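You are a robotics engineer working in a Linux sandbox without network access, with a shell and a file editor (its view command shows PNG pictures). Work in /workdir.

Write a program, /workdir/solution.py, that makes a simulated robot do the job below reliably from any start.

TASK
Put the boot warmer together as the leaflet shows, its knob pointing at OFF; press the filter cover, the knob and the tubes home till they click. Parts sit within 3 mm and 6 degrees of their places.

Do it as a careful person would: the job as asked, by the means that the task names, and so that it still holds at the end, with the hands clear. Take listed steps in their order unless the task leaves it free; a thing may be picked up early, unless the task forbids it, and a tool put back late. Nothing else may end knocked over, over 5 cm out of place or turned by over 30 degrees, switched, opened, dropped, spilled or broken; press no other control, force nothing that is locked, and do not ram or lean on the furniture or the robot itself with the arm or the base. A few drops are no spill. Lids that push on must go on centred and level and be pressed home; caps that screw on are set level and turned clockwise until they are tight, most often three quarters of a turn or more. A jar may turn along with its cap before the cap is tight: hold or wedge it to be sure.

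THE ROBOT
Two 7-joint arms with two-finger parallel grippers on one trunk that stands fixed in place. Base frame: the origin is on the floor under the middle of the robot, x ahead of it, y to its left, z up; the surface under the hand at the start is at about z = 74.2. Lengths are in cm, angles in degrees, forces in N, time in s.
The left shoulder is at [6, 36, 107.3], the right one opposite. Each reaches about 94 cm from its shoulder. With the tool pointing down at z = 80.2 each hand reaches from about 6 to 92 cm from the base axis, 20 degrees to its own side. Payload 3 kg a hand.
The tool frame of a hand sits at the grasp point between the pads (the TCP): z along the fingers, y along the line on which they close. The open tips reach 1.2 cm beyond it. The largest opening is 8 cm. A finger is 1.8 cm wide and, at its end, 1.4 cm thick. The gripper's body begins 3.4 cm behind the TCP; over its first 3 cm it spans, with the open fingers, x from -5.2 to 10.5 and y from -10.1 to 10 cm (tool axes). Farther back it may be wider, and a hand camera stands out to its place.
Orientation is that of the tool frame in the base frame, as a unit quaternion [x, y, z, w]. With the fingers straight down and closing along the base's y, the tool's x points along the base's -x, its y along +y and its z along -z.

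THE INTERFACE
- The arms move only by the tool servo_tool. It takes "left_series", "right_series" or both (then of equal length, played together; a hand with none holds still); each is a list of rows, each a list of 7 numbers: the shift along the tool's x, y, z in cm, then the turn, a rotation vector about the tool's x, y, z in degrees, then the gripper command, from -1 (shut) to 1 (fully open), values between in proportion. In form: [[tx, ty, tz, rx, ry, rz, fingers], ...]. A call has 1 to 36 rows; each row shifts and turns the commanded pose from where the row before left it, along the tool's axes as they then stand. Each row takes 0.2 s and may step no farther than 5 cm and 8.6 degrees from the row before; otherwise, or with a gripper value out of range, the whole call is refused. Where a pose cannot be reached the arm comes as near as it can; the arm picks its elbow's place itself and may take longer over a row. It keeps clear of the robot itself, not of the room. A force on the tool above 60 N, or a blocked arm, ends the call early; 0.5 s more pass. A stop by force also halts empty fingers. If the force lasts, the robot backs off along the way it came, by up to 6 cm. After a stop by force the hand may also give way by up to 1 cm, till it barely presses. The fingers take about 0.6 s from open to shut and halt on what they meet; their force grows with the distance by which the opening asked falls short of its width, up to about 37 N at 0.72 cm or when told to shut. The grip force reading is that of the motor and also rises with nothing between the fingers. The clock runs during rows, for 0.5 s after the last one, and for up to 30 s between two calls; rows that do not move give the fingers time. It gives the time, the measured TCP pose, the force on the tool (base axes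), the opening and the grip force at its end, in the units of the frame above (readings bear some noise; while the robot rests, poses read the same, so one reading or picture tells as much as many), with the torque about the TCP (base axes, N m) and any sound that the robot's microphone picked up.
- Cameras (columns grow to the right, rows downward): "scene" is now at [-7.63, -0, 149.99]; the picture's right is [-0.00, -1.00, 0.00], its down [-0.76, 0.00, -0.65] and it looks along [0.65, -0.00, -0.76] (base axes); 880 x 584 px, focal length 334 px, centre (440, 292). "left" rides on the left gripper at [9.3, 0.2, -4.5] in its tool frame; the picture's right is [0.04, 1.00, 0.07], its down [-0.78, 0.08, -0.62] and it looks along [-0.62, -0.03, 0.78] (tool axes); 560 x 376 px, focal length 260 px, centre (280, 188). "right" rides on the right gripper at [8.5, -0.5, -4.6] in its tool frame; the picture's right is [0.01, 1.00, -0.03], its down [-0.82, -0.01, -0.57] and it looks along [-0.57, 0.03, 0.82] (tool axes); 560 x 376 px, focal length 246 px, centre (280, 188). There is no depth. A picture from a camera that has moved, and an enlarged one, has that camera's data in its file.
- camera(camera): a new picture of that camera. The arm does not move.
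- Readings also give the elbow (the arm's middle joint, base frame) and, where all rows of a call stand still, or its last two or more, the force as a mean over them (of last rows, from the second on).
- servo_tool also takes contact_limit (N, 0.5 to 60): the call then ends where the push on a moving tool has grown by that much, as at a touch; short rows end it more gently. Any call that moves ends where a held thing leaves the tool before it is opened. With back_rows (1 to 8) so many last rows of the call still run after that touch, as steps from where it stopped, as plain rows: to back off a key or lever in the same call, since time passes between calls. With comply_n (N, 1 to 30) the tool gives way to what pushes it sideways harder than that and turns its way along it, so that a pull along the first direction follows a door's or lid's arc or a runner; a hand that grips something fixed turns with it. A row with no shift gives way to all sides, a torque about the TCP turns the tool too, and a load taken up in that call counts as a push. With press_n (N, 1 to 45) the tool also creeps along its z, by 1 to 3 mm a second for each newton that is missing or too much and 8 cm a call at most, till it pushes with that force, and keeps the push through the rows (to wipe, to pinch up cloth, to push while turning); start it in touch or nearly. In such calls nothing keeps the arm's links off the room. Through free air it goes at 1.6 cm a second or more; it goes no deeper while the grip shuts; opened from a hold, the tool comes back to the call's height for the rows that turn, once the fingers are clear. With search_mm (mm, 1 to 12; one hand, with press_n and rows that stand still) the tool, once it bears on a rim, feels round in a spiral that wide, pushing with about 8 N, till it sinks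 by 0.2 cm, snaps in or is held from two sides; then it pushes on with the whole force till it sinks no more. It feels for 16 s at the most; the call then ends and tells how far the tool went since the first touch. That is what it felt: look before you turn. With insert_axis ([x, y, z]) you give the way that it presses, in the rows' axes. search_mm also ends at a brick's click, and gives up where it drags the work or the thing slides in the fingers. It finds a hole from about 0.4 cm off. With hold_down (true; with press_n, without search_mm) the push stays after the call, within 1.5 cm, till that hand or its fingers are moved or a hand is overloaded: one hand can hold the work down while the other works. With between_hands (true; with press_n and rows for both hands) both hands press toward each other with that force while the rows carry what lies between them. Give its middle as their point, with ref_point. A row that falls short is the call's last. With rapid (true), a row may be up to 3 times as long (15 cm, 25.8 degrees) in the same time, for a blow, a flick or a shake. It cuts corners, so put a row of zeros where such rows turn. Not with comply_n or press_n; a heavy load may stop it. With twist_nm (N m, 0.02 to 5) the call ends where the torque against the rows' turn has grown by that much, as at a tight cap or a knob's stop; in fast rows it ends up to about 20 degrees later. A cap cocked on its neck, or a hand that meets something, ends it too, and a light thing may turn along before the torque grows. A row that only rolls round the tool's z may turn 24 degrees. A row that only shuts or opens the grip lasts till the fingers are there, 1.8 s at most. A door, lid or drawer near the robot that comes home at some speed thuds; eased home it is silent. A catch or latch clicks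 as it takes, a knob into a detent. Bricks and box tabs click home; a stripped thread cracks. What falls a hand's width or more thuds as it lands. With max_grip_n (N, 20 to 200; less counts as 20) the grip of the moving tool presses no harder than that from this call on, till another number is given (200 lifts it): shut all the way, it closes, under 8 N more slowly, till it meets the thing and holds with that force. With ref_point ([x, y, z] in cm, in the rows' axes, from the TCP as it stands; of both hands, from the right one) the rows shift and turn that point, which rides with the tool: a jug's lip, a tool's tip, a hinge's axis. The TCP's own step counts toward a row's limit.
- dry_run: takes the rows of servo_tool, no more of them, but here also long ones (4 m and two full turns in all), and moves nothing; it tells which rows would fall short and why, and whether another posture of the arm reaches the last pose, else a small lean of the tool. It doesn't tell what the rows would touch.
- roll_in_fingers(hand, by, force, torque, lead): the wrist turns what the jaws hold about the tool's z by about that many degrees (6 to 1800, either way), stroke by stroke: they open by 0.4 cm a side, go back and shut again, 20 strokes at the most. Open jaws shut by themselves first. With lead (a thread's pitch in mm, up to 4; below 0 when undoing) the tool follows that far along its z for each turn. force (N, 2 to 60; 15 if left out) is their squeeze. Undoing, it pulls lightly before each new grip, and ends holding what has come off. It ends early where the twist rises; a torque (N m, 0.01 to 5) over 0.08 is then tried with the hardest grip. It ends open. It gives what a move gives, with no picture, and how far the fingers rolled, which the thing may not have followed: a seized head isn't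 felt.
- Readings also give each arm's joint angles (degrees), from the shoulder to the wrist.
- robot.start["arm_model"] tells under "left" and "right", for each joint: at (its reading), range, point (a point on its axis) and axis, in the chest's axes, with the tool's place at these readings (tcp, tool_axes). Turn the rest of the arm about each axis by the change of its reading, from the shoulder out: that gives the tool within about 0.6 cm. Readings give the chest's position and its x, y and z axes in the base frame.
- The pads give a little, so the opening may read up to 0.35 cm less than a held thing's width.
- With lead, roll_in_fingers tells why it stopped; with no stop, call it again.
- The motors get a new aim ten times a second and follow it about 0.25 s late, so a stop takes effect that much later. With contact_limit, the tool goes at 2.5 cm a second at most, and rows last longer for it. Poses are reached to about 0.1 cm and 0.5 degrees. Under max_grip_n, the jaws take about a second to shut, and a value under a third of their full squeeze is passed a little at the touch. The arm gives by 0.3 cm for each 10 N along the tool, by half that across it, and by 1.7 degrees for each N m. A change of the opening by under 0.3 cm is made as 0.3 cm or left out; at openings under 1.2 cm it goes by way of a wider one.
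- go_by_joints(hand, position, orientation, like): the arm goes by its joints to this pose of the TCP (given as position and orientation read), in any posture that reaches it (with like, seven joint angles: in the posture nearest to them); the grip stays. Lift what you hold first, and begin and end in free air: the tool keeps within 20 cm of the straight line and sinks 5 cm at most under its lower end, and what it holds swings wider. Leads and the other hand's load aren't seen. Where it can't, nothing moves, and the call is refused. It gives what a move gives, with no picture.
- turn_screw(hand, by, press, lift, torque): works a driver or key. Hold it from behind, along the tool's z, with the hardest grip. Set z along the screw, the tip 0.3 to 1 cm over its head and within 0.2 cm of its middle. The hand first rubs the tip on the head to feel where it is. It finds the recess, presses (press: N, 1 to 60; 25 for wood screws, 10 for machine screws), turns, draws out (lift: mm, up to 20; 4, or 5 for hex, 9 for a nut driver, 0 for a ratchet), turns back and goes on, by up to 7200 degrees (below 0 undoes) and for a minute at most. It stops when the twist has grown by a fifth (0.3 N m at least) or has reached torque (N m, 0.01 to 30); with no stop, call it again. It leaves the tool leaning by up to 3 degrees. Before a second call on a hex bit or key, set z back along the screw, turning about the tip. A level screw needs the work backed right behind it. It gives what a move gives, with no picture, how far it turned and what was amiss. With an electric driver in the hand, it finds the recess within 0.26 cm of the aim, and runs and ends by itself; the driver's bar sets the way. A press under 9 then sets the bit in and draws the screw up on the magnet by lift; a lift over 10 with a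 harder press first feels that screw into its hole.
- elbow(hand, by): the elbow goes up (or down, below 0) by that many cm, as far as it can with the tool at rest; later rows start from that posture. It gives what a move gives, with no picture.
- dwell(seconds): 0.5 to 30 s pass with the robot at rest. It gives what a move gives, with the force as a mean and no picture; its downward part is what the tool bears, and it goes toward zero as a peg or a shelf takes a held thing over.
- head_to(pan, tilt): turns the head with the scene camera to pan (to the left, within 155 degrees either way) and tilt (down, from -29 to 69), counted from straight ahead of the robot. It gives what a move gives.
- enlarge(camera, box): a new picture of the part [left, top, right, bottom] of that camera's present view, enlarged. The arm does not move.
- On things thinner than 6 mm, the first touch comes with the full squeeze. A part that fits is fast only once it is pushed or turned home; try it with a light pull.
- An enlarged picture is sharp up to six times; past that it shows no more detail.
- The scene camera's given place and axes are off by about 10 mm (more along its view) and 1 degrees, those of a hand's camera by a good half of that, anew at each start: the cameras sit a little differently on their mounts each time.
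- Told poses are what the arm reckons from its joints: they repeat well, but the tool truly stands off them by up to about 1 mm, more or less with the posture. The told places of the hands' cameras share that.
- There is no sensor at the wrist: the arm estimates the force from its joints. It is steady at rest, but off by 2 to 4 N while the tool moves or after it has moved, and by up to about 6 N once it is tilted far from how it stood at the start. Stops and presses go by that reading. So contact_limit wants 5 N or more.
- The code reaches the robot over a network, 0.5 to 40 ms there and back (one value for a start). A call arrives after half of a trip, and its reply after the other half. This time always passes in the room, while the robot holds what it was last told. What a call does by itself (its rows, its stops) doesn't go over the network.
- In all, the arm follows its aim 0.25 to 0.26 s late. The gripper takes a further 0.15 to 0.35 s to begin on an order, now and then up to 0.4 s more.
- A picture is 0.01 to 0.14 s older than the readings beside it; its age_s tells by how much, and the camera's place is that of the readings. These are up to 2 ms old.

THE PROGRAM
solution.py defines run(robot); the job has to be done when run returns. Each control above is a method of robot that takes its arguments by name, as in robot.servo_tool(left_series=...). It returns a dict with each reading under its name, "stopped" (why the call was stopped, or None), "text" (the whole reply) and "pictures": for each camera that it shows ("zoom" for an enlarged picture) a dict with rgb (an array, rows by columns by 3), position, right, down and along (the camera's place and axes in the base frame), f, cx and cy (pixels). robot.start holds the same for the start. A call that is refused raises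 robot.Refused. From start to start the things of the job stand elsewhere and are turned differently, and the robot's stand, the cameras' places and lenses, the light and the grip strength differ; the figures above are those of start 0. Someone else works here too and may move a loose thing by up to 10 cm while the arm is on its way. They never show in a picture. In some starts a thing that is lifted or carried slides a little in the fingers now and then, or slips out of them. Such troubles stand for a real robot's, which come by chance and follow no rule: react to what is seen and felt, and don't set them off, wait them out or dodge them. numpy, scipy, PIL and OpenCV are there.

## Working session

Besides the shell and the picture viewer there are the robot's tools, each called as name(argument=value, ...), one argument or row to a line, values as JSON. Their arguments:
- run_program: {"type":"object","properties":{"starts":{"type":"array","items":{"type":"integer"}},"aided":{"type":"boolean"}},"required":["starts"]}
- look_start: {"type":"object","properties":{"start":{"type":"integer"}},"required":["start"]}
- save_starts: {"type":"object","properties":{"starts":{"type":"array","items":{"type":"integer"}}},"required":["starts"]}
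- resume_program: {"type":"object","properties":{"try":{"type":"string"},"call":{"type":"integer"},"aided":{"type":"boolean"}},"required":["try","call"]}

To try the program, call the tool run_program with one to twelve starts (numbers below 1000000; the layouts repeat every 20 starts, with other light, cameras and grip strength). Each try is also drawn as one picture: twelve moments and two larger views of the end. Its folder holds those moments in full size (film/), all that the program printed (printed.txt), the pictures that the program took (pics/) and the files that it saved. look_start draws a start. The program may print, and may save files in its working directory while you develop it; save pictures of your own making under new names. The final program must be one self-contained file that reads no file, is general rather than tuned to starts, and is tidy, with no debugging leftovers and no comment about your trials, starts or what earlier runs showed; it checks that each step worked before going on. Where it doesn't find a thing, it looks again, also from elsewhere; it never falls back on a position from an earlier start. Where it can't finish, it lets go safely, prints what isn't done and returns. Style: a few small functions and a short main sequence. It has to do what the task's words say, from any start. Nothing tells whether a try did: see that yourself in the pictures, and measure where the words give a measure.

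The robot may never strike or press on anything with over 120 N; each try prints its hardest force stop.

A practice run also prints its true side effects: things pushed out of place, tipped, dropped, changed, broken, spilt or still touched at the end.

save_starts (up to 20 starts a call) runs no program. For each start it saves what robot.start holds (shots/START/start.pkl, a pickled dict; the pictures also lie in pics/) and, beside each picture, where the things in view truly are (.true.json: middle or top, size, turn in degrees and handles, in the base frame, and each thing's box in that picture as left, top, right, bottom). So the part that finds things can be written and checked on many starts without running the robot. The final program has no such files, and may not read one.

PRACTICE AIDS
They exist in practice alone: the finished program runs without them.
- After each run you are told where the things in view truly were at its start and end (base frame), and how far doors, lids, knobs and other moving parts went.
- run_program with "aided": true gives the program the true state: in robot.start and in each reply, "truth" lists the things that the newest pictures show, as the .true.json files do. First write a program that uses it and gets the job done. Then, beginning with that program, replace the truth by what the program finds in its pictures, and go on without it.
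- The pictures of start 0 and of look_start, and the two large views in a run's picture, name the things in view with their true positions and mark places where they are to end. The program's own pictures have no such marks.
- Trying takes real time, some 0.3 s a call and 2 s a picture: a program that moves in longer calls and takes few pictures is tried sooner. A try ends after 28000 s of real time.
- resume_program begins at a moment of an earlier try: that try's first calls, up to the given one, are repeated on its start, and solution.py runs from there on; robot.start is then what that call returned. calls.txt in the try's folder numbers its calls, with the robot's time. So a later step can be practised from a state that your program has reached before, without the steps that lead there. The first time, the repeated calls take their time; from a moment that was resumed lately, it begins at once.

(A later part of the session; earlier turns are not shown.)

```bash
cd /workdir && cat src/f_kin.py src/g_robot.py src/h_bench.py
```

```text
# ---------------------------------------------------------------- arm model

class Kinematics:
    """Forward and inverse kinematics of one arm, for many postures at once."""

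    def __init__(self, model, chest):
        self.zero = np.array(model["at"])
        self.low, self.high = np.transpose(model["range"]) + [[8, 8, 8, 27, 8, 8, 10], [-8, -8, -8, -8, -8, -8, -10]]
        self.points = apply(chest, model["point"])
        self.axes = unit(np.array(model["axis"])) @ chest[:3, :3].T
        self.tool = shift(*model["tcp"])
        self.tool[:3, :3] = Rotation.from_matrix(np.transpose(model["tool_axes"])).as_matrix()
        self.tool = chest @ self.tool
        self.shoulder = self.points[0]

    def forward(self, joints):
        """The tool's pose, and a point on each joint's axis and its direction."""
        angles = np.radians(joints - self.zero)[..., None, None]
        link = np.broadcast_to(np.eye(4), joints.shape[:-1] + (4, 4))
        points, axes = [], []
        for k, (point, axis) in enumerate(zip(self.points, self.axes)):
            points.append(link[..., :3, :3] @ point + link[..., :3, 3])
            axes.append(link[..., :3, :3] @ axis)
            twist = np.zeros((4, 4))
            twist[:3, :3], twist[:3, 3] = np.cross(np.eye(3), axis), np.cross(point, axis)
            angle = angles[..., k, :, :]
            link = link @ (np.eye(4) + np.sin(angle) * twist + (1 - np.cos(angle)) * (twist @ twist))
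        return link @ self.tool, np.stack(points, -2), np.stack(axes, -2)

    def bearing(self, points):
        offset = points - self.shoulder
        return np.degrees(np.arctan2(offset[..., 1], offset[..., 0]))

    def strain(self, joints):
        """A cost that grows as joints near the ends of their ranges."""
        return 3 * np.sum(((2 * joints - self.low - self.high) / (self.high - self.low)) ** 6, axis=-1)

    def solve(self, goals, near=None):
        """Joint angles for these tool poses, elbow up or near the given ones, and which of them reach."""
        goals = np.array(goals)
        joints = np.zeros((len(goals), 7)) + ([0, 15, 0, 100, 0, 65, 0] if near is None else near)
        if near is None:
            joints[:, 0] = self.bearing(goals[:, :3, 3]) * self.axes[0, 2]
        middle = (self.low[6] + self.high[6]) / 2
        freedom = np.array([0.5, 1, 0.3, 1, 1, 1, 2])
        for round_ in range(28):
            tool, points, axes = self.forward(joints)
            twist = Rotation.from_matrix(goals[:, :3, :3] @ tool[:, :3, :3].transpose(0, 2, 1)).as_rotvec()
            error = np.c_[(goals - tool)[:, :3, 3] / 30, twist]
            if norm(error).max() < 2e-4:
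                break
            slopes = np.dstack([np.cross(axes, tool[:, None, :3, 3] - points) / 30, axes]) * freedom[:, None]
            effort = np.linalg.solve(slopes.transpose(0, 2, 1) @ slopes + 2e-3 * np.eye(6), error[..., None])
            step = np.degrees(slopes @ effort)[..., 0]
            joints += freedom * step / np.maximum(np.abs(step).max(axis=1, keepdims=True) / 20, 1)
            if near is None and round_ < 12:
                joints[:, 6] = middle + wrap(joints[:, 6] - middle)
                joints[:, :6] = np.clip(joints, self.low, self.high)[:, :6]
            else:
                joints = np.clip(joints, self.low, self.high)
        return joints, norm(error) < 3e-3


OPEN, SLACK, RELEASE = 8.0, 1.6, 0.7


def hand_bodies(opening):
    """The corners, in the tool's frame, of the two fingers and of the palm."""
    finger = [(x, opening / 2 + y, z) for x in (-1.05, 1.05) for y, z in ((0, 1.2), (1.5, 1.2), (0, -3.5), (3.6, -3.5))]
    return np.array([finger, np.multiply(finger, (1, -1, 1)), list(itertools.product((-5, 2), (-10, 10), (-3.3, -4)))])


def hand_spheres(opening):
    """Rows of x, y, z and radius in the tool's frame: spheres that cover the hand, with some room to spare."""
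    finger = [(0.45, 0.95, 0.75, 0.45), (-0.45, 0.95, 0.75, 0.45), (0, 1.1, -0.6, 1.0), (0, 1.6, -2.2, 1.2)]
    return np.array([*[(x, side * (opening / 2 + y), z, radius) for x, y, z, radius in finger for side in (-1, 1)],
                     *itertools.product((-1.1, 1.1), np.linspace(-9.3, 9.3, 12), [-4.4], [1.3]),
                     *itertools.product([0], np.linspace(-7.7, 7.7, 7), [-7.9], [3.3]),
                     *itertools.product([-4.2], (-2, 0, 2), (-5.4, -7.3), [1.5]),
                     (9, 0, -6.2, 2.5), (6.5, 0, -7.7, 1.9), (4, 0, -9, 1.9), (0, -6.3, -13, 3.3), (0, 6.3, -13, 3.3),
                     *itertools.product([0], [0], (-12.5, -15.5, -18.5, -22), [5.1])])


def arm_spheres(kinematics, joints, on_tool):
    """The middles, for each posture, and the radii of spheres that cover the forearm and what rides on the tool."""
    tool, points, axes = kinematics.forward(joints)
    elbow, wrist, inward = points[:, 3], points[:, 5], axes[:, 5] * -np.sign(kinematics.shoulder[1])
    forearm = [wrist, wrist + 8 * inward, *[wrist + share * (elbow - wrist) for share in (0.2, 0.4, 0.6)]]
    carried = on_tool[:, :3] @ tool[:, :3, :3].transpose(0, 2, 1) + tool[:, None, :3, 3]
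    return np.hstack([carried, np.stack(forearm, 1)]), np.r_[on_tool[:, 3], 6.5, 6.5, 8, 8, 8]


# ---------------------------------------------------------------- the robot

class Trouble(Exception):
    """A step did not work; looking again and trying anew may help."""


def attempt(step, *arguments, **options):
    """Do a step; tell whether it went through, and print why if it did not."""
    try:
        step(*arguments, **options)
    except Trouble as trouble:
        print(f"Setback: {trouble}.")
        return False
    return True


class Link:
    """The connection to the robot, with its latest readings and a count of the clicks heard."""

    def __init__(self, robot):
        self.robot, self.readings, self.clicks = robot, dict(robot.start), 0

    def call(self, control, **arguments):
        try:
            reply = getattr(self.robot, control)(**arguments)
        except self.robot.Refused as why:
            raise Trouble(f"{control} was refused: {why}") from why
        self.readings.update(reply)
        self.clicks += bool(re.search("heard:.*(snap|click)", reply["text"]))
        return reply


class Camera:
    """The scene camera, or the one that rides on an arm."""

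    def __init__(self, link, name, arm=None):
        self.link, self.name, self.arm = link, name, arm
        self.whole = View(link.call("camera", camera=name)["pictures"][name])
        self.mount = inverse(self.carrier()) @ self.whole.pose
        self.correction, self.table_tone = np.eye(4), 0

    def carrier(self):
        return self.arm.pose if self.arm else np.eye(4)

    def picture(self, points):
        """A picture, enlarged as far as these points stay in it."""
        size = self.whole.size
        pixels = np.clip(self.whole.at(self.carrier() @ self.mount @ self.correction).project(points), 0, size)
        half = size * max(np.max(np.ptp(pixels, axis=0) / size), 1 / 6) / 2
        middle = np.clip((pixels.min(axis=0) + pixels.max(axis=0)) / 2, half, size - half)
        box = [int(round(value)) for value in np.r_[middle - half, middle + half]]
        return self.link.call("enlarge", camera=self.name, box=box)["pictures"]["zoom"]

    def look(self, points):
        view = View(self.picture(points), self.correction, self.table_tone)
        return view.past(apply(self.arm.pose, hand_bodies(self.arm.width))) if self.arm else view


class Arm:
    """One arm with its gripper and camera. `load` is the part that it holds, `hold` that part's pose in the tool's frame."""

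    def __init__(self, link, hand):
        self.link, self.hand = link, hand
        chest = shift(*link.readings["chest position"])
        chest[:3, :3] = np.transpose(link.readings["chest axes"])
        self.kinematics = Kinematics(link.readings["arm_model"][hand], chest)
        side = np.sign(self.kinematics.shoulder[1])
        self.parking = shift(*self.kinematics.shoulder + [30, 16 * side, 7]) @ pointing_down(20 * side)
        self.opening, self.load, self.hold = OPEN, None, None
        self.camera = Camera(link, hand, self)

    @property
    def pose(self):
        pose = shift(*self.link.readings[f"{self.hand}_position"])
        pose[:3, :3] = Rotation.from_quat(self.link.readings[f"{self.hand}_orientation"]).as_matrix()
        return pose

    @property
    def joints(self):
        return np.array(self.link.readings[f"{self.hand}_joint angles"])

    @property
    def width(self):
        return self.link.readings[f"{self.hand}_grip_width"]

    @property
    def force(self):
        return norm(self.link.readings[f"{self.hand}_ft_force"])

    def servo(self, steps, **options):
        """Play these rows with the present opening; tell why they were stopped, if they were."""
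        rows = [[*map(float, step), 2 * float(self.opening) / OPEN - 1] for step in steps]
        for first in range(0, len(rows), 36):
            series = {f"{self.hand}_series": rows[first:first + 36]}
            stopped = self.link.call("servo_tool", **series, **options)["stopped"]
            if self.load and ("left the tool" in (stopped or "") or self.width < 1):
                part, self.load = self.load, None
                self.grip(self.opening)
                self.load = part if self.width > self.opening + 1 else None
                raise Trouble(f"the {part.kind.name} slipped")
            if stopped:
                return stopped
        return None

    def follow(self, poses, step=3.5, **options):
        steps = []
        for start, end in zip([self.pose, *poses], poses):
            twist = turn_between(start, end)
            count = int(max(distance(start, end) / step, norm(twist) / 8)) + 1
            way = (place_of(end) - place_of(start)) / count
            steps += [np.r_[way @ (start @ turn(*twist * k / count))[:3, :3], twist / count] for k in range(count)]
        return self.servo(steps, **options)

    def is_at(self, goal, within):
        return distance(self.pose, goal) < within and norm(turn_between(self.pose, goal)) < 6 * within

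    def move(self, goal):
        """Go straight to the goal, and put right what is left of the way unless something holds the hand back."""
        for _ in range(3):
            if self.is_at(goal, 0.25) or self.follow([goal], step=1.5) or self.force > 12:
                break
        if not self.is_at(goal, 0.4):
            raise Trouble(f"the {self.hand} arm did not get to its goal")

    def feel(self, goal, step=0.3, force=6):
        """Go slowly toward the goal; tell whether a touch ended the move."""
        return bool(self.follow([goal], step, contact_limit=force))

    def press(self, force, **options):
        """Push straight down."""
        self.servo(np.zeros((12, 6)), press_n=force, insert_axis=(-self.pose[2, :3]).tolist(), **options)

    def grip(self, opening, rows=2, **options):
        self.opening = min(opening, OPEN)
        self.servo(np.zeros((rows, 6)), **options)

    def let_go(self):
        self.load = None
        self.grip(self.width + RELEASE)

    def go_by_joints(self, joints):
        goal = self.kinematics.forward(joints)[0]
        self.link.call("go_by_joints", hand=self.hand, position=place_of(goal).tolist(), like=joints.tolist(),
                       orientation=Rotation.from_matrix(goal[:3, :3]).as_quat().tolist())


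# ---------------------------------------------------------------- what stands on the table

class Body(namedtuple("Body", "pose half round")):
    """A box or an upright cylinder to keep clear of."""

    def gaps(self, points):
        local = np.abs((points - place_of(self.pose)) @ self.pose[:3, :3])
        if self.round:
            local[..., 0], local[..., 1] = np.hypot(local[..., 0], local[..., 1]), -np.inf
        return norm(np.maximum(local - self.half, 0)) + np.minimum((local - self.half).max(axis=-1), 0)

    def grown(self, margin):
        return self._replace(half=self.half + margin)

    @property
    def corners(self):
        return apply(self.pose, list(itertools.product(*[(-half, half) for half in self.half])))


class Thing:
    """The base or a part. A fitted part has a seat; a loose one is stale if it has to be looked for anew."""

    def __init__(self, kind, pose, seat=None):
        self.kind, self.pose, self.seat = kind, pose, seat
        self.stale, self.clicked, self.presses, self.checked = False, False, 0, False

    @property
    def upright(self):
        return abs(self.pose[2, 2]) > 0.7

    @property
    def buckles(self):
        """Whether it would buckle in a firm grip from above."""
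        return self.kind.name == "felt" and self.upright

    @property
    def body(self):
        return Body(self.pose, self.kind.size / 2, self.kind.round)

    @property
    def corners(self):
        return apply(self.pose, self.kind.corners)

    @property
    def foot(self):
        return np.r_[place_of(self.pose)[:2], self.corners[:, 2].min()]


class Bench:
    """The robot's arms and cameras, and all that is known of the table."""

    def __init__(self, robot):
        self.link = Link(robot)
        self.arms = [Arm(self.link, hand) for hand in HANDS]
        self.scene = Camera(self.link, "scene")
        self.kinds, self.base, self.parts = {}, None, []
        self.leaflets, self.clutter, self.footing = [], [], None
        self.refuted, self.doubts, self.setbacks = [], [], 0

    def set_base(self, pose, scale):
        self.kinds = {name: Kind(name, scale) for name in SOLIDS}
        self.base, self.parts = Thing(self.kinds["base"], pose), []

    def base_motion(self, view, rough=np.eye(4), spread=ON_TABLE):
        """The support for the base in this view, and the motion that it has made, which is about the rough one."""
        view = view.past(apply(rough, part.corners) for part in self.fitted)
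        score, pose = settled(self.base.kind, rough @ self.base.pose, view, spread)
        return score, pose @ inverse(self.base.pose)

    def move_base(self, motion):
        for thing in [self.base] + self.fitted:
            thing.pose = motion @ thing.pose

    def on_base(self, spot, height):
        return self.base.pose @ shift(*np.r_[spot, height] * self.base.kind.scale - self.base.kind.middle)

    def seat_pose(self, seat):
        return self.on_base(seat.spot, seat.floor) @ shift(*self.kinds[seat.name].middle)

    def slide(self, seat):
        """How far above its seat a part is let go: the frame stops the fingertips, and the tube stops the palm."""
        depth = (seat.rim - seat.floor) * self.base.kind.scale
        return depth - {"felt": 0.35, "cup": 4.4}.get(seat.name, depth)

    def depth(self, seat):
        """How far below the seat's rim the hand takes the part."""
        return (seat.rim - seat.floor) * self.base.kind.scale - self.slide(seat)

    def carrier(self, seat):
        """The fitted tube or the base on which the seat is."""
        return next((part for part in self.fitted if part.seat[:2] == ("tube", seat.spot) and part.seat != seat), self.base)

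    def supposing(self, gone=None, *added, filled=()):
        """The bench as it would be without one part, with these others, and with these seats filled."""
        bench = copy.copy(self)
        bench.parts = [part for part in self.parts if part is not gone]
        bench.parts += [Thing(self.kinds[seat.name], self.seat_pose(seat), seat)
                        for seat in self.open_seats() if seat in filled] + list(added)
        return bench

    @property
    def centre(self):
        """The point of the table under the base."""
        return place_of(self.on_base((0, 0), 0))

    @property
    def fitted(self):
        return [part for part in self.parts if part.seat]

    def loose(self, *names):
        return [part for part in self.parts if not part.seat and (part.kind.name in names or not names)]

    def is_on_table(self, part):
        return bool(part.foot[2] < self.centre[2] + 0.5)

    def open_seats(self):
        return [seat for seat in SEATS if all(part.seat != seat for part in self.parts)]

    def next_seats(self):
        """The open seats of the leaflet's next step."""
        return [seat for seat in self.open_seats() if seat.name == self.open_seats()[0].name]

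    def progress(self):
        return sum(part.checked for part in self.fitted)

    def missing(self, name):
        held = [arm.load for arm in self.arms if arm.load]
        return sum(seat.name == name for seat in SEATS) - sum(part.kind.name == name for part in self.parts + held)

    def base_bodies(self):
        scale = self.base.kind.scale
        return [Body(self.on_base((0, 0), DECK / 2), np.r_[self.base.kind.size[:2], DECK * scale] / 2, False),
                *[Body(self.on_base(socket, DECK), np.array([2.08, 2.08, SOCKET_TOP - DECK]) * scale, True)
                  for socket in SOCKETS]]

    def bodies(self, *left_out):
        """The things on the table whose shape is known."""
        return self.base_bodies() + self.leaflets + [part.body for part in self.parts if part not in left_out]

    def obstacles(self, *left_out):
        table = Body(shift(*self.centre - 5 * UP), np.array([200, 200, 5]), False)
        return [table, *self.clutter, *self.bodies(*left_out)]

    def note_footing(self):
        """Note the places that are known to be on the table: where the kit stands, and in front of the leaflets."""
        points = [thing.corners for thing in [self.base] + self.parts]
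        for leaflet in self.leaflets:
            foot = leaflet.corners[[0, 2]]
            points += [foot, foot.mean(axis=0) - 25 * leaflet.pose[:3, 0]]
        self.footing = cv2.convexHull(np.float32(np.vstack(points)[:, :2]))

    def has_footing(self, point, margin):
        return cv2.pointPolygonTest(self.footing, tuple(map(float, point[:2])), True) > margin

    def unhidden(self, view, pose, *left_out):
        """The view without the things that stand in front of this pose."""
        eye, height = place_of(view.pose), pose[2, 3] - self.centre[2]
        things = [part for part in self.parts if part not in left_out] + self.base_bodies() * bool(height < DECK)
        nearer = [thing for thing in things
                  if norm((place_of(thing.pose) - eye)[:2]) < norm((place_of(pose) - eye)[:2]) - 0.5]
        return view.past(thing.corners for thing in nearer + self.leaflets * bool(height < 2.5))


def least_gaps(bodies, points):
    """For each point, how far it is from the nearest of these bodies."""
    middle = points.reshape(-1, 3).mean(axis=0)
    reach = norm(points - middle).max() + 12
    return np.min([np.full(points.shape[:-1], 12.0)] + [body.gaps(points) for body in bodies if body.gaps(middle) < reach], axis=0)
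```

```bash
cd /workdir && cat src/i_plan.py src/j_survey.py
```

```text
# ---------------------------------------------------------------- planning

HOVER, ALOFT = 6.5, 14
Station = namedtuple("Station", "cost arm tool joints")
Target = namedtuple("Target", "goals obstacles hover seat")
Transfer = namedtuple("Transfer", "cost part width pick target")


def robot_bodies(arm):
    """What the arm has to keep clear of on the robot: its own foot and the other arm, parked."""
    shoulder, mirror = arm.kinematics.shoulder, [1, -1, 1]
    return [Body(shift(*shoulder - 25 * UP), np.array([13, 13, 25]), True),
            Body(shift(*shoulder * mirror), np.array([15, 15, 45]), True),
            Body(shift(*place_of(arm.parking) * mirror + 15 * UP), np.array([14, 14, 19]), True)]


def clearances(arm, obstacles, joints, on_tool, offsets=(0,)):
    """For each posture and each sphere on the arm: its least gap to anything while it is shifted by these offsets."""
    middles, radii = arm_spheres(arm.kinematics, joints, on_tool)
    return np.min([least_gaps(obstacles + robot_bodies(arm), middles + offset) for offset in offsets], axis=0) - radii


def stations(arm, obstacles, tools, opening, ways=(HOVER * UP,)):
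    """For each tool pose: what it costs the arm to work there and along these ways from there, and its posture."""
    _, first, back = np.unique(np.round(tools, 2).reshape(-1, 16) + 0.0, axis=0, return_index=True, return_inverse=True)
    goals = np.array(tools)[first]
    joints, reached = arm.kinematics.solve(goals)
    for way in ways:
        reached &= arm.kinematics.solve(shift(*way) @ goals, joints)[1]
    offsets = np.vstack([subdivided([0 * way, way], step=2.5) for way in ways])
    gaps = clearances(arm, obstacles, joints, hand_spheres(opening), offsets)
    lean = np.arccos(np.clip(-goals[:, 2, 2], -1, 1))
    cost = (2 * lean + 3 * lean ** 2 + 0.3 * np.sum(np.maximum(1.5 - gaps, 0) ** 2, axis=1)
            + arm.kinematics.strain(joints) + np.where(reached & (gaps.min(axis=1) > 0.1), 0, np.inf))
    return [Station(cost[k], arm, tool, joints[k]) for tool, k in zip(tools, back.ravel())]


def workable(options):
    return sorted((option for option in options if option.cost < np.inf), key=lambda option: option.cost)


def cheapest(options):
    return next(iter(workable(options)), None)


def heading_of(part):
    """The yaw of a lying part's axis, or of an upright part's length."""
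    return yaw_of(part.pose if part.upright else part.pose @ turn(y=90))


def grasps(part, cramped):
    """The tool poses that can take the part, under the width that it has between the fingers.
    Those for a cramped place grip higher up and lean in more ways."""
    kind, axes = part.kind, part.pose[:3, :3]
    height, middle = kind.half_extent(axes[2]), shift(*place_of(part.pose)) @ turn(z=heading_of(part))
    if part.buckles:
        return {kind.size[1]: [middle @ turn(z=yaw) @ shift(0.35, 0, kind.middle[2] + 0.3) @ pointing_down(0, pitch)
                               for yaw in (0, 180) for pitch in np.arange(-30, 31, 7.5)]}
    tips = max(0.35 - height, height - 3.7) if part.upright else max(height - 4, -1.1)
    tips += cramped * (0.8 if kind.name == "cover" else 0.5)
    yaws = range(0, 360, 15 if kind.round and part.upright else 90)
    rolls = (-14, -7, 0, 7, 14) if cramped and kind.name == "tube" and not part.upright else (0,)
    found = {}
    for yaw, pitch, roll in itertools.product(yaws, np.arange(-30, 46, 7.5 if cramped else 15), rolls):
        frame = middle @ turn(z=yaw) @ turn(x=roll)
        length, width = (2 * kind.half_extent(axis @ axes) for axis in frame[:3, :2].T)
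        level = tips + (np.abs(turn(y=pitch)[2, :3]) @ [0.9, 0, 1.2] if part.upright else 1.2)
        ends = [0] if part.upright or length < 6.4 else [np.sign(pitch)] if abs(pitch) > 15 else [-1, 0, 1]
        if width < OPEN - 1:
            found.setdefault(round(width, 1), []).extend(
                frame @ shift(end * (length / 2 - 2.2), 0, level) @ pointing_down(0, pitch) for end in ends)
    return found


def picks(bench, part, tiers=(False, True)):
    """The part's widths, each with stations from which one arm can take it across that width."""
    for cramped, arm in itertools.product(tiers, bench.arms):
        for width, tools in grasps(part, cramped).items():
            if found := workable(stations(arm, bench.obstacles(part), tools, min(width + SLACK, OPEN))):
                yield width, found


def seat_target(bench, seat):
    goals = raised(bench.seat_pose(seat), bench.slide(seat)) @ bench.kinds[seat.name].symmetries()
    beneath = [part for part in bench.fitted if part.seat.spot == seat.spot]
    return Target(goals, bench.obstacles(*beneath), bench.depth(seat) + 4.5, seat)


def table_target(bench, part, height=0):
    return Target(raised(part.pose, height) @ part.kind.symmetries(), bench.obstacles(), HOVER, None)


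def placings(arm, holds, width, target):
    """For each way to hold a part, the best station that brings it to the target, or None."""
    tools = target.goals @ inverse(np.array(holds))[:, None]
    owners, columns = np.nonzero(tools[..., 2, 2] < 0.1)
    if not len(owners):
        return [None] * len(holds)
    found = stations(arm, target.obstacles, tools[owners, columns], width + RELEASE, (target.hover * UP,))
    return [cheapest(found[k] for k in np.flatnonzero(owners == owner)) for owner in range(len(holds))]


def transfer(bench, part, targets):
    """The best way to bring the part to one of the targets, or None. After setbacks, other ways get a chance."""
    options, chance = [], np.random.default_rng(bench.setbacks)
    for cramped in (False, True):
        for (width, found), target in itertools.product(picks(bench, part, [cramped]), targets):
            ends = placings(found[0].arm, [inverse(pick.tool) @ part.pose for pick in found], width, target)
            extras = 5 * cramped + 5 * max(bench.setbacks - 1, 0) * chance.random(len(found))
            options += [Transfer(pick.cost + end.cost + extra, part, width, pick, target)
                        for pick, end, extra in zip(found, ends, extras) if end]
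        if options and cheapest(options).cost < 12:
            break
    return cheapest(options)


def route(arm, obstacles, joints):
    """The postures along the lowest way to these joint angles that keeps clear of the obstacles."""
    on_tool = hand_spheres(arm.width)
    if arm.load:
        on_tool = np.vstack([on_tool, np.insert(apply(arm.hold, arm.load.kind.inner_points), 3, 0.5, axis=1)])
    lifted = []
    for end in (arm.joints, joints):
        pose = arm.kinematics.forward(end)[0]
        back = unit((arm.kinematics.shoulder - place_of(pose)) * [1, 1, 0])
        lifts = [shift(*up * UP + inward * back) @ pose for up, inward in ((6, 0), (13, 0), (22, 0), (14, 9), (28, 14))]
        lifted.append([end, *arm.kinematics.solve(lifts, end)[0]])
    options = []
    for i, j in sorted(itertools.product(range(6), repeat=2), key=sum):
        path = subdivided([arm.joints, lifted[0][i], lifted[1][j], joints], [2, 2, 1.5, 1.5, 1, 1, 1], 6)
        gaps = clearances(arm, obstacles, path, on_tool).min(axis=1)
        gone = np.cumsum(np.r_[0, norm(np.diff(path, axis=0))])
        wanted = np.minimum(np.minimum(gaps[0] + 0.05 * gone, gaps[-1] + 0.05 * (gone[-1] - gone)) - 0.3, 3)
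        options.append(((gaps - wanted).min(), path))
        if options[-1][0] > 0:
            break
    return best_of(options)[1]


def travel(station, obstacles, height=0):
    """Bring the arm to the station, or to this height above it, in a posture in which it can work there."""
    arm, goal = station.arm, raised(station.tool, height)
    (joints, joints_aloft), _ = arm.kinematics.solve([goal, raised(goal, ALOFT)], station.joints)
    path = route(arm, obstacles, joints)
    if arm.follow([*arm.kinematics.forward(path[1:-1])[0], goal]):
        raise Trouble(f"the {arm.hand} arm was stopped on its way")
    working, reached = arm.kinematics.solve([station.tool], arm.joints)
    if not (arm.is_at(goal, 3) and reached[0] and clearances(arm, obstacles, working, np.zeros((0, 4))).min() > -1):
        arm.follow([raised(arm.pose, ALOFT)])
        arm.go_by_joints(joints_aloft)
    arm.move(goal)


def park(arm, obstacles):
    """Take the arm up and aside, out of the scene camera's view, elbow and all."""
    if not arm.is_at(arm.parking, 1):
        (joints,), _ = arm.kinematics.solve([arm.parking])
        travel(Station(0, arm, arm.parking, joints), obstacles)
        if np.abs(arm.joints - joints).max() > 30:
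            attempt(arm.go_by_joints, joints)


def go_to(bench, station, height=0, opening=None, obstacles=None):
    """Park the other arm, set the fingers and travel to the station."""
    obstacles = obstacles or bench.obstacles()
    for arm in bench.arms:
        if arm is not station.arm:
            park(arm, obstacles)
    if opening:
        station.arm.opening = min(opening, OPEN)
    travel(station, obstacles, height)


def viewpoints(arm, obstacles, point, ranges, asides=(0,)):
    """The stations from which the arm's camera has the point at these ranges, so far aside in its picture."""
    tools = []
    for yaw, pitch, away, aside in itertools.product(range(0, 360, 30), (-25, 0, 35), ranges, asides):
        sight = apply(arm.camera.mount, away * unit(np.array([aside, -0.1, 1])))
        tools.append(shift(*point) @ pointing_down(yaw, pitch) @ shift(*-sight))
    return workable(stations(arm, obstacles, tools, OPEN, ways=(-2 * UP,)))


# ---------------------------------------------------------------- looking round

WORK_RADIUS, TALLEST_PART, FINGERTIPS = 45, 17, 1.2
TRUNK = Body(np.eye(4), np.array([19, 25, 150]), False)


def ball(centre, radius):
    return centre + radius * unit(np.array(list(itertools.product((-1, 0, 1), repeat=3))))


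def slab(point, height):
    """A body that covers the whole table up to this height above the point."""
    return Body(shift(*point), np.array([200, 200, height]), False)


def work_area(centre):
    return square(centre + [0, 5, 0], WORK_RADIUS, 5) * [0.7, 1, 1] + centre * [0.3, 0, 0]


def see_leaflets(bench, view):
    """Note the leaflets as boards that lean back from their foot lines."""
    bench.leaflets = []
    view = view.past(thing.corners for thing in [bench.base] + bench.parts)
    while len(bench.leaflets) < 3 and (ends := foot_line(view, bench.centre)) is not None:
        x, y, _ = ends[1] - ends[0]
        foot = shift(*ends.mean(axis=0)) @ turn(z=np.degrees(np.arctan2(-x, y)))
        half = np.array([12, max(np.hypot(x, y) / 2 + 1, 20), 15.5])
        bench.leaflets.append(Body(foot @ turn(y=18) @ shift(half[0], 0, half[2]), half, False))
        view = view.past([bench.leaflets[-1].grown(2).corners])


def see_clutter(bench, view):
    view = view.past(thing.corners for thing in [bench.base] + bench.parts + bench.leaflets)
    bench.clutter = [Body(shift(*middle), np.array([radius, radius, 2 + radius]), True)
                     for middle, radius in clutter_discs(view, bench.centre)]


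def finds(bench, kind, rests, view, centre, radius):
    """Such parts, resting like this, at the places that nothing else takes up, with their scores."""
    taken = bench.bodies() + [leaflet.grown([0, 20, 0]) for leaflet in bench.leaflets] + [TRUNK]
    view = kind.clearest(view)
    unexplained = view.past(part.corners for part in bench.loose())
    rough = guesses(kind, rests[kind.name], view, centre, radius, taken)
    for pose in likeliest(kind, rough, 24 if kind.name == "tube" else 10):
        clear_view = bench.unhidden(unexplained, pose)
        score, pose = settled(kind, pose, clear_view)
        score *= min(1, share_shown(kind, pose, clear_view) / (0.6 if rests is RESTS else 1))
        score *= 0.8 ** sum(other.kind is kind and distance(other.pose, pose) < 1 for other in bench.refuted)
        if kind.name == "tube":
            score *= np.interp(share_bluer(kind, pose, clear_view), (0.45, 0.75), (0.7, 1))
        if np.percentile(least_gaps(bench.bodies(), apply(pose, kind.inner_points)), 20) > 0:
            yield score, Thing(kind, pose)


def add_parts(bench, view, centre, radius):
    """Search the view for the parts that are not accounted for: the easiest to see and the usual rests first."""
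    for rests, name in itertools.product((RESTS, ODD_RESTS), ("cover", "cup", "nozzle", "knob", "tube", "felt")):
        while bench.missing(name):
            score, part = best_of(finds(bench, bench.kinds[name], rests, view, centre, radius))
            if score < ENOUGH[name]:
                break
            bench.parts.append(part)


def still_there(bench, part, view):
    kind, view = part.kind, bench.unhidden(part.kind.clearest(view), part.pose, part)
    return (share_shown(kind, part.pose, view) < 0.6
            or support(kind, refined(kind, part.pose, view, reaches=(0.4, 0.3, 0.2)), view) > LIKELY)


def bring_camera(bench, point, merit):
    """Bring the camera of a free hand to where it has the point in view and its pose has the most merit.
    Tell which camera that is, or None."""
    obstacles = bench.obstacles() + [slab(bench.centre, TALLEST_PART)]
    station = cheapest(option._replace(cost=option.cost - merit(option.tool @ arm.camera.mount))
                       for arm in bench.arms if not arm.load for option in viewpoints(arm, obstacles, point, (34, 45)))
    if station:
        go_to(bench, station, obstacles=obstacles)
    return station and station.arm.camera


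def seen_in_seat(bench, seat, camera):
    """The support for a part in or on this seat, its pose, and the share of the seat that this camera sees."""
    kind, goal = bench.kinds[seat.name], bench.seat_pose(seat)
    hiding = {"tube": bench.base_bodies()[1:], "cup": [bench.carrier(seat)]}.get(seat.name, [])
    view = camera.look(Thing(kind, goal).body.grown(3).corners)
    view = bench.unhidden(view, goal).past(thing.corners for thing in hiding)
    score, pose = best_of(settled(kind, raised(goal, height), view, FROM_AFAR) for height in (0, 0.7, 1.5, 2.3))
    return score, pose, share_shown(kind, goal, view)


def sighted(bench, seat):
    """The support for a part in or on this seat, and its pose. A hand looks too if the scene camera's view is blocked."""
    def clear_sight(camera_pose):
        others = [part.body for part in bench.parts if not part.seat or part.seat.spot != seat.spot]
        return 3 * min(least_gaps(others, np.linspace(point, place_of(camera_pose), 20)[2:]).min(), 5) + 5 * camera_pose[2, 2]

    point, found = place_of(bench.seat_pose(seat)), seen_in_seat(bench, seat, bench.scene)
    score, _, shown = found
    if shown < (0.5 if score < SURE else 0.2) and (camera := bring_camera(bench, point, clear_sight)):
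        found = seen_in_seat(bench, seat, camera)
        park(camera.arm, bench.obstacles())
    return found[:2]


def track_base(bench, view):
    """Follow the base, in case it has been moved."""
    score, motion = bench.base_motion(view)
    if score < 0.75:
        rough = followed([bench.base] + bench.fitted, view, 13, range(-40, 41, 5))
        score, motion = best_of([(score, motion), bench.base_motion(view, rough)])
    if score < SURE:
        raise Trouble("the base is not to be seen")
    if norm(apply(motion, bench.base.corners) - bench.base.corners).max() > 0.15:
        bench.move_base(motion)
        bench.move_base(bench.base_motion(bench.scene.look(bench.base.corners))[1])


def look_round(bench):
    """Clear the scene camera's view and bring what is known of the table up to date."""
    for arm in bench.arms:
        park(arm, bench.obstacles())
    view = bench.scene.look(work_area(bench.centre))
    track_base(bench, view)
    bench.parts = bench.fitted + [part for part in bench.loose() if not part.stale and still_there(bench, part, view)]
    for seat in bench.next_seats():
        if bench.missing(seat.name) and sighted(bench, seat)[0] > SURE:
            bench.parts.append(Thing(bench.kinds[seat.name], bench.seat_pose(seat), seat))
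    if not bench.fitted:
        see_leaflets(bench, view)
    add_parts(bench, view, bench.centre, WORK_RADIUS)
    if not bench.fitted:
        see_leaflets(bench, view)
    see_clutter(bench, view)


def look_down(bench, point):
    """Search for missing parts about this point, with a hand's camera that looks down on it."""
    if camera := bring_camera(bench, point, lambda camera_pose: -30 * camera_pose[2, 2]):
        view = camera.look(ball(point, 22))
        if point[2] > bench.centre[2] + 1:
            add_parts(bench, view, point, 12)
        add_parts(bench, view, np.r_[point[:2], bench.centre[2]], 33)


def look_from_above(bench, *names):
    """Search on the base and round it for such parts as the scene camera does not show."""
    for offset in (UP * DECK * bench.base.kind.scale, (8, 16, 0), (8, -16, 0), (-15, 22, 0), (-15, -22, 0), (5, 40, 0)):
        if any(map(bench.missing, names)):
            look_down(bench, bench.centre + offset)


def base_views(bench, arm, count=5):
    """Pictures of the base that the arm's camera takes from stations as unlike each other as can be."""
    middle, outline = place_of(bench.base.pose), bench.base.body.grown([3, 3, 0]).corners
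    obstacles = [slab(bench.centre, TALLEST_PART), *[leaflet.grown(4) for leaflet in bench.leaflets]]
    options = viewpoints(arm, obstacles, middle, (27, 38, 52), (-0.55, 0, 0.55))
    options = options[:max(20, len(options) * 2 // 3)]
    traits = np.array([np.r_[option.tool[:3, 0], option.tool[:3, 2], apply(inverse(option.tool), middle) / 25] for option in options])
    chosen = [0]
    while len(chosen) < count:
        chosen.append(norm(traits[:, None] - traits[chosen]).min(axis=1).argmax())
    pictures = []
    for station in sorted((options[k] for k in chosen), key=lambda option: option.joints[6]):
        if attempt(go_to, bench, station, obstacles=obstacles):
            pictures.append(arm.camera.picture(outline))
    if len(pictures) < 3:
        raise Trouble(f"the {arm.hand} camera got too few views of the base")
    park(arm, obstacles)
    table = square(bench.centre, 20, 1)
    arm.camera.table_tone = np.median([View(picture).past([outline]).tone_at(table) for picture in pictures], axis=0)
    return [View(picture, table_tone=arm.camera.table_tone) for picture in pictures]


def calibrate(bench, pose, views, deck_height=None):
    """Settle the base's pose in these views, the kit's size and the cameras' corrections."""
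    base = bench.base.kind
    middle_height = deck_height and deck_height - DECK * base.scale + base.middle[2]
    score, pose, scale, corrections = calibration(base, pose, views, middle_height)
    if score < LIKELY:
        raise Trouble("the pictures of the base do not agree")
    bench.set_base(pose, scale)
    for camera in [bench.scene] + [arm.camera for arm in bench.arms]:
        camera.correction = corrections[camera.name]


def touched_deck_height(bench):
    """The height of the base's top by a light touch, or None if no hand got there or the base was moved meanwhile."""
    spot = bench.on_base((0, 1), DECK)
    tools = [raised(spot, FINGERTIPS + 0.5) @ pointing_down(yaw) for yaw in range(0, 360, 15)]
    station = cheapest(option for arm in bench.arms for option in stations(arm, bench.obstacles(), tools, 1.3))
    if not station:
        return None
    arm = station.arm
    go_to(bench, station, HOVER, opening=1.3)
    arm.feel(raised(station.tool, 0.7), step=0.5, force=8)
    touched = arm.feel(raised(station.tool, -1.7), step=0.15)
    height = arm.pose[2, 3] - FINGERTIPS
    arm.move(raised(station.tool, HOVER))
    look_round(bench)
    unmoved = distance(spot, bench.on_base((0, 1), DECK)) < 0.5
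    return height if touched and unmoved and abs(height - spot[2, 3]) < 0.8 else None


def get_bearings(bench):
    """Find the base, calibrate the cameras on it, and find the parts."""
    centre = np.array([60, 0, ROUGH_TABLE_HEIGHT])
    for arm in bench.arms:
        park(arm, [slab(centre, TALLEST_PART)])
    picture = bench.scene.picture(work_area(centre))
    bench.scene.table_tone = View(picture).tone_at(square(centre + [5, 15, 0], 20, 1))
    view = View(picture, table_tone=bench.scene.table_tone)
    score, pose, scale = find_base(view, centre, WORK_RADIUS, USUAL_SCALE * np.array([0.93, 1, 1.07]))
    if score < LIKELY:
        raise Trouble("the base is not to be seen")
    bench.set_base(pose, scale)
    see_leaflets(bench, view)
    views = [(arm.hand, view) for arm in bench.arms for view in base_views(bench, arm)]
    views.append(("scene", View(bench.scene.picture(bench.base.corners), table_tone=bench.scene.table_tone)))
    calibrate(bench, pose, views)
    pose = bench.base.pose
    look_round(bench)
    calibrate(bench, pose, views, touched_deck_height(bench) or touched_deck_height(bench))
    look_round(bench)
    look_from_above(bench, *bench.kinds)
    look_round(bench)
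    bench.note_footing()
```

```bash
cd /workdir && cat src/k_act.py
```

```text
# ---------------------------------------------------------------- handling parts

SLID, SWUNG, ARCHED = (0.2, 0.2, 0.1, 0.1, 0.2, 0.2), (0.5, 0.2, 0.5, 0.5, 3, 0.5), (0.03, 0.15, 0.5, 5, 0.5, 2)
IN_PLACE = (0.5, 0.5, 0.03, 0.1, 0.1, 2)


def seen_closely(bench, part, view):
    """The support for the part at or near its place in a close view, and its pose."""
    kind, before = part.kind, part.pose
    spread = ON_TABLE if bench.is_on_table(part) else ADRIFT
    others = likeliest(kind, guesses(kind, RESTS[kind.name] + ODD_RESTS[kind.name], view, part.foot, 4), 4)
    found = [settled(kind, pose, view, spread) for pose in [before] + others]
    score, pose = best_of((score - 0.1 * (abs(tilt_of(pose) - tilt_of(before)) > 45), pose) for score, pose in found)
    return found[0] if found[0][0] > score - 0.03 else (score, nearest_alike(kind, pose, before))


def look_closely(bench, arm, part):
    """Measure the part from right above it, and tell the shift from where it was thought to be.
    A view that leaves out one of its ends does not tell how far along its axis it lies."""
    kind, before = part.kind, part.pose
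    view = bench.unhidden(kind.clearest(arm.camera.look(part.body.grown(2.5).corners)), before, part)
    score, pose = seen_closely(bench, part, view)
    cut_off, abreast = share_shown(kind, pose, view) < 0.9, pose @ shift(z=(inverse(pose) @ before)[2, 3])
    if cut_off and support(kind, abreast, view) > score - 0.25:
        pose = abreast
    if score < LIKELY:
        part.stale = True
        bench.refuted.append(part)
        raise Trouble(f"the {kind.name} is not where it was seen")
    part.pose = pose
    if distance(before, pose) > 1 or norm(turn_between(before, pose)) > 10:
        if cut_off:
            bench.parts.remove(part)
            look_down(bench, part.foot)
        raise Trouble(f"the {kind.name} lies otherwise than it was seen")
    return pose @ inverse(before)


def squared(kind, hold):
    """The hold once the shutting fingers have centred the part and squared it to their pads."""
    across = hold[1, :3]
    face = unit(across * [1, 1, 0]) if kind.round and abs(across[2]) < 0.7 else across.round()
    return shift(y=-hold[1, 3]) @ hold @ turn(*np.degrees(np.cross(face, across)))


def clasp(arm, part, width):
    arm.grip(0, max_grip_n=200 if part.kind.name in CLICKING else 20)
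    if abs(arm.width - width) > 0.8:
        raise Trouble(f"the fingers missed the {part.kind.name}")
    arm.load, arm.hold = part, squared(part.kind, inverse(arm.pose) @ part.pose)


def pinch(arm, felt, width):
    """Lift the felt a little in a pinch so light that it only arches, and see that it hangs level."""
    start, squeeze = arm.pose, 0.16
    for _ in range(4):
        arm.grip(width + 0.25, max_grip_n=200)
        arm.grip(width - squeeze, rows=6)
        if 0.11 < width - arm.width < 0.27:
            break
        squeeze += 0.04 * (width - arm.width < squeeze)
    arm.load, arm.hold = felt, squared(felt.kind, inverse(start) @ raised(felt.pose, 0.4))
    arm.follow([raised(start, 1)], step=0.4)
    try:
        measure_hold(arm, arm.camera.look(felt.body.grown(2).corners))
    except Trouble:
        arm.follow([start], step=0.4)
        raise


def pick(bench, plan):
    arm, part = plan.pick.arm, plan.part
    go_to(bench, plan.pick, HOVER, opening=plan.width + SLACK)
    tool = look_closely(bench, arm, part) @ plan.pick.tool
    try:
        arm.move(raised(tool, HOVER - 1))
        if arm.feel(tool, step=0.5, force=8) and not arm.is_at(tool, 0.3):
            raise Trouble(f"the hand met something over the {part.kind.name}")
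        (pinch if part.buckles else clasp)(arm, part, plan.width)
        bench.parts.remove(part)
    except Trouble:
        arm.load, part.stale = None, True
        arm.grip(max(plan.width + SLACK, arm.width + RELEASE))
        raise
    finally:
        arm.move(raised(tool, HOVER))


def firm_hold(kind, hold, view):
    """How a part sits in the shut fingers, in which it may have slid or swung: the support and the hold."""
    slips = [shift(x, 0, z) for x in (-0.8, 0, 0.8) for z in (-0.6, 0, 0.8)]
    slips += [turn(y=angle) for angle in (-20, -10, 10, 20)]
    kept = refined(kind, hold, view, SLID)
    others = [refined(kind, slip @ hold, view, SWUNG) for slip in slips]
    return best_of([(edge_support(kind, kept, view), kept)]
                   + [(edge_support(kind, other, view) - 0.1 - 0.05 * distance(other, hold), other) for other in others])


def light_hold(felt, hold, view):
    """The same for the pinched felt, by its flat end. How far it has ridden up is left out, unless that is too far."""
    end, up = felt.end(hold[0, 0]), hold[:3, 2] * -np.sign(hold[2, 2])
    others = [refined(end, shift(*rise * up) @ hold, view, ARCHED, (0.4, 0.3, 0.2, 0.1))
              for rise in np.arange(-1.6, 1.7, 0.4)]
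    score, seen = best_of((edge_support(end, other, view) - 0.05 * distance(other, shift(*up / 2) @ hold), other)
                          for other in others)
    rise = (place_of(seen) - place_of(hold)) @ up
    level = -0.6 < rise < 1.2 and norm(turn_between(hold, seen)) < 8
    pale = view.sample(view.project(apply(seen, felt.inner_points)), view.coloured((-2, 2), COLOURS["felt"][1])).mean()
    return score * level * (pale > 0.75), shift(*-rise * up) @ seen


def measure_hold(arm, view):
    measure = light_hold if arm.load.buckles else firm_hold
    score, hold = measure(arm.load.kind, arm.hold, view.at(inverse(arm.pose) @ view.pose))
    if score < LIKELY:
        raise Trouble(f"the {arm.load.kind.name} does not sit well in the fingers")
    arm.hold = hold


def seat_in_view(bench, seat, view):
    """The seat's pose as a hand's view shows it, or None."""
    carrier, found = bench.carrier(seat), []
    if share_shown(carrier.kind, carrier.pose, view) < 0.2:
        return None
    for rough in (np.eye(4), followed([carrier], view, 1.5)):
        if carrier is bench.base:
            found.append(bench.base_motion(view, rough, IN_PLACE))
        else:
            pose = refined(carrier.kind, rough @ carrier.pose, view, IN_PLACE)
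            found.append((edge_support(carrier.kind, pose, view), pose @ inverse(carrier.pose)))
    score, motion = best_of(found)
    return motion @ bench.seat_pose(seat) if score > SURE else None


def nearest_alike(kind, goal, pose):
    """Of the poses in which the part sits as in the goal, the one that is turned least from this pose."""
    return min(goal @ kind.symmetries(), key=lambda alike: norm(turn_between(pose, alike)))


def aim(bench, arm, seat, trusting):
    """Bring the held part over the seat and measure both in one picture. The tool's pose for letting go,
    or None if the seat does not show and its known place is not to be trusted."""
    kind, target = arm.load.kind, seat_target(bench, seat)
    rim = ball(place_of(bench.on_base(seat.spot, seat.rim)), 4)
    carry(bench, arm, target)
    for _ in range(3):
        held = Thing(kind, arm.pose @ arm.hold)
        view = arm.camera.look(np.vstack([held.body.grown(1).corners, rim]))
        measure_hold(arm, view)
        held.pose = arm.pose @ arm.hold
        goal = seat_in_view(bench, seat, view.past([held.corners]))
        if goal is None:
            goal = seat_in_view(bench, seat, arm.camera.look(bench.carrier(seat).corners).past([held.corners]))
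        if goal is None and not trusting:
            return None
        goal = raised(bench.seat_pose(seat) if goal is None else goal, bench.slide(seat))
        tool = nearest_alike(kind, goal, held.pose) @ inverse(arm.hold)
        if arm.is_at(raised(tool, target.hover), 0.7):
            break
        arm.move(raised(tool, target.hover))
    return tool


def lower_into(bench, arm, seat, tool):
    """Feel the part down into its seat, searching round if it comes to stand on the rim."""
    depth = bench.depth(seat)
    arm.move(raised(tool, depth + 1.3))
    touched = arm.feel(raised(tool, -0.1), step=0.25)
    if touched and arm.pose[2, 3] - tool[2, 3] > depth - 0.35 and seat.name != "felt":
        arm.press(10, search_mm=4)
        if arm.pose[2, 3] - tool[2, 3] > depth - 0.2:
            raise Trouble(f"the {seat.name} does not go in")
    if seat.name in CLICKING:
        arm.press(20, comply_n=7)


def press_home(bench, part):
    """Press on the part's top with the fingertips, harder and harder, till it clicks."""
    clicks, opening, obstacles = bench.link.clicks, CLICKING[part.kind.name], bench.obstacles(part)
    top = raised(part.pose, part.kind.middle[2] + FINGERTIPS)
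    tools = [top @ pointing_down(yaw, pitch) for yaw in range(0, 360, 15) for pitch in (-20, 0, 20)]
    station = cheapest(option for arm in bench.arms for option in stations(arm, obstacles, tools, opening))
    part.presses += 1
    if not station:
        raise Trouble(f"no hand gets onto the {part.kind.name} to press it")
    arm = station.arm
    go_to(bench, station, 3.5, opening)
    if arm.feel(raised(station.tool, -0.5)):
        for force in (30, 45):
            if bench.link.clicks == clicks:
                arm.press(force, comply_n=7)
        if bench.link.clicks == clicks:
            arm.move(raised(station.tool, 1.5))
            arm.feel(raised(station.tool, -2.5), step=0.12, force=50)
    part.clicked = bench.link.clicks > clicks
    arm.move(raised(station.tool, HOVER))


def check(bench, part):
    """Look whether a part that was let go sits in its seat, and press it home if it has yet to click."""
    name, (score, pose) = part.kind.name, sighted(bench, part.seat)
    skew = norm(turn_between(part.pose, pose)[:3 if len(part.kind.symmetries()) < 5 else 2])
    sits = score > LIKELY and skew < 6 and distance(pose, part.pose) < (0.9 if name == "nozzle" else 0.6)
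    if not sits and not part.clicked:
        part.seat, part.pose, part.stale = None, pose, score < LIKELY
        raise Trouble(f"the {name} does not sit right")
    if name in CLICKING and not part.clicked and part.presses < 3:
        press_home(bench, part)
        return
    part.checked = True
    if not sits:
        bench.doubts.append(f"the {name} clicked, but does not look as if it sat right")
    elif name in CLICKING and not part.clicked:
        bench.doubts.append(f"the {name} sits in its place, but was not heard to click")


def carry(bench, arm, target):
    """Bring the held part over the target."""
    station = placings(arm, [arm.hold], arm.width, target)[0]
    if not station:
        raise Trouble(f"the {arm.load.kind.name} cannot be brought to its place as it is held")
    go_to(bench, station, target.hover)
    return station


def fit(bench, arm, seat):
    """Put the held part into this seat. If the hand's camera does not show the seat, look round for the base first."""
    kind, clicks = arm.load.kind, bench.link.clicks
    tool = aim(bench, arm, seat, trusting=False)
    if tool is None:
        look_round(bench)
        tool = aim(bench, arm, seat, trusting=True)
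    hover = seat_target(bench, seat).hover
    if not attempt(lower_into, bench, arm, seat, tool) and arm.load:
        arm.move(raised(tool, hover))
        raise Trouble(f"the {seat.name} has to be taken anew")
    part = Thing(kind, bench.seat_pose(seat), seat)
    part.clicked = bench.link.clicks > clicks
    bench.parts.append(part)
    if arm.load:
        arm.let_go()
    arm.move(raised(arm.pose, hover))


def set_down(bench, arm, target):
    part, tool = arm.load, carry(bench, arm, target).tool
    underside = apply(tool @ arm.hold, part.kind.corners)[:, 2].min()
    arm.feel(raised(tool, bench.centre[2] - underside - 0.3), step=0.4)
    part.pose = arm.pose @ arm.hold
    part.pose = part.kind.resting(part.pose, np.r_[place_of(part.pose)[:2], bench.centre[2]])
    arm.let_go()
    bench.parts.append(part)
    arm.move(raised(tool, target.hover))


def push(bench, plan):
    arm = plan.start.arm
    go_to(bench, plan.start, HOVER, plan.opening)
    start = look_closely(bench, arm, plan.part) @ plan.start.tool
    blocked = arm.feel(start, step=0.5, force=8) or arm.feel(shift(*plan.way) @ start, force=10)
    arm.move(raised(arm.pose, HOVER))
    plan.part.stale = True
    if blocked:
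        raise Trouble(f"the hand met something as it pushed the {plan.part.kind.name}")
```

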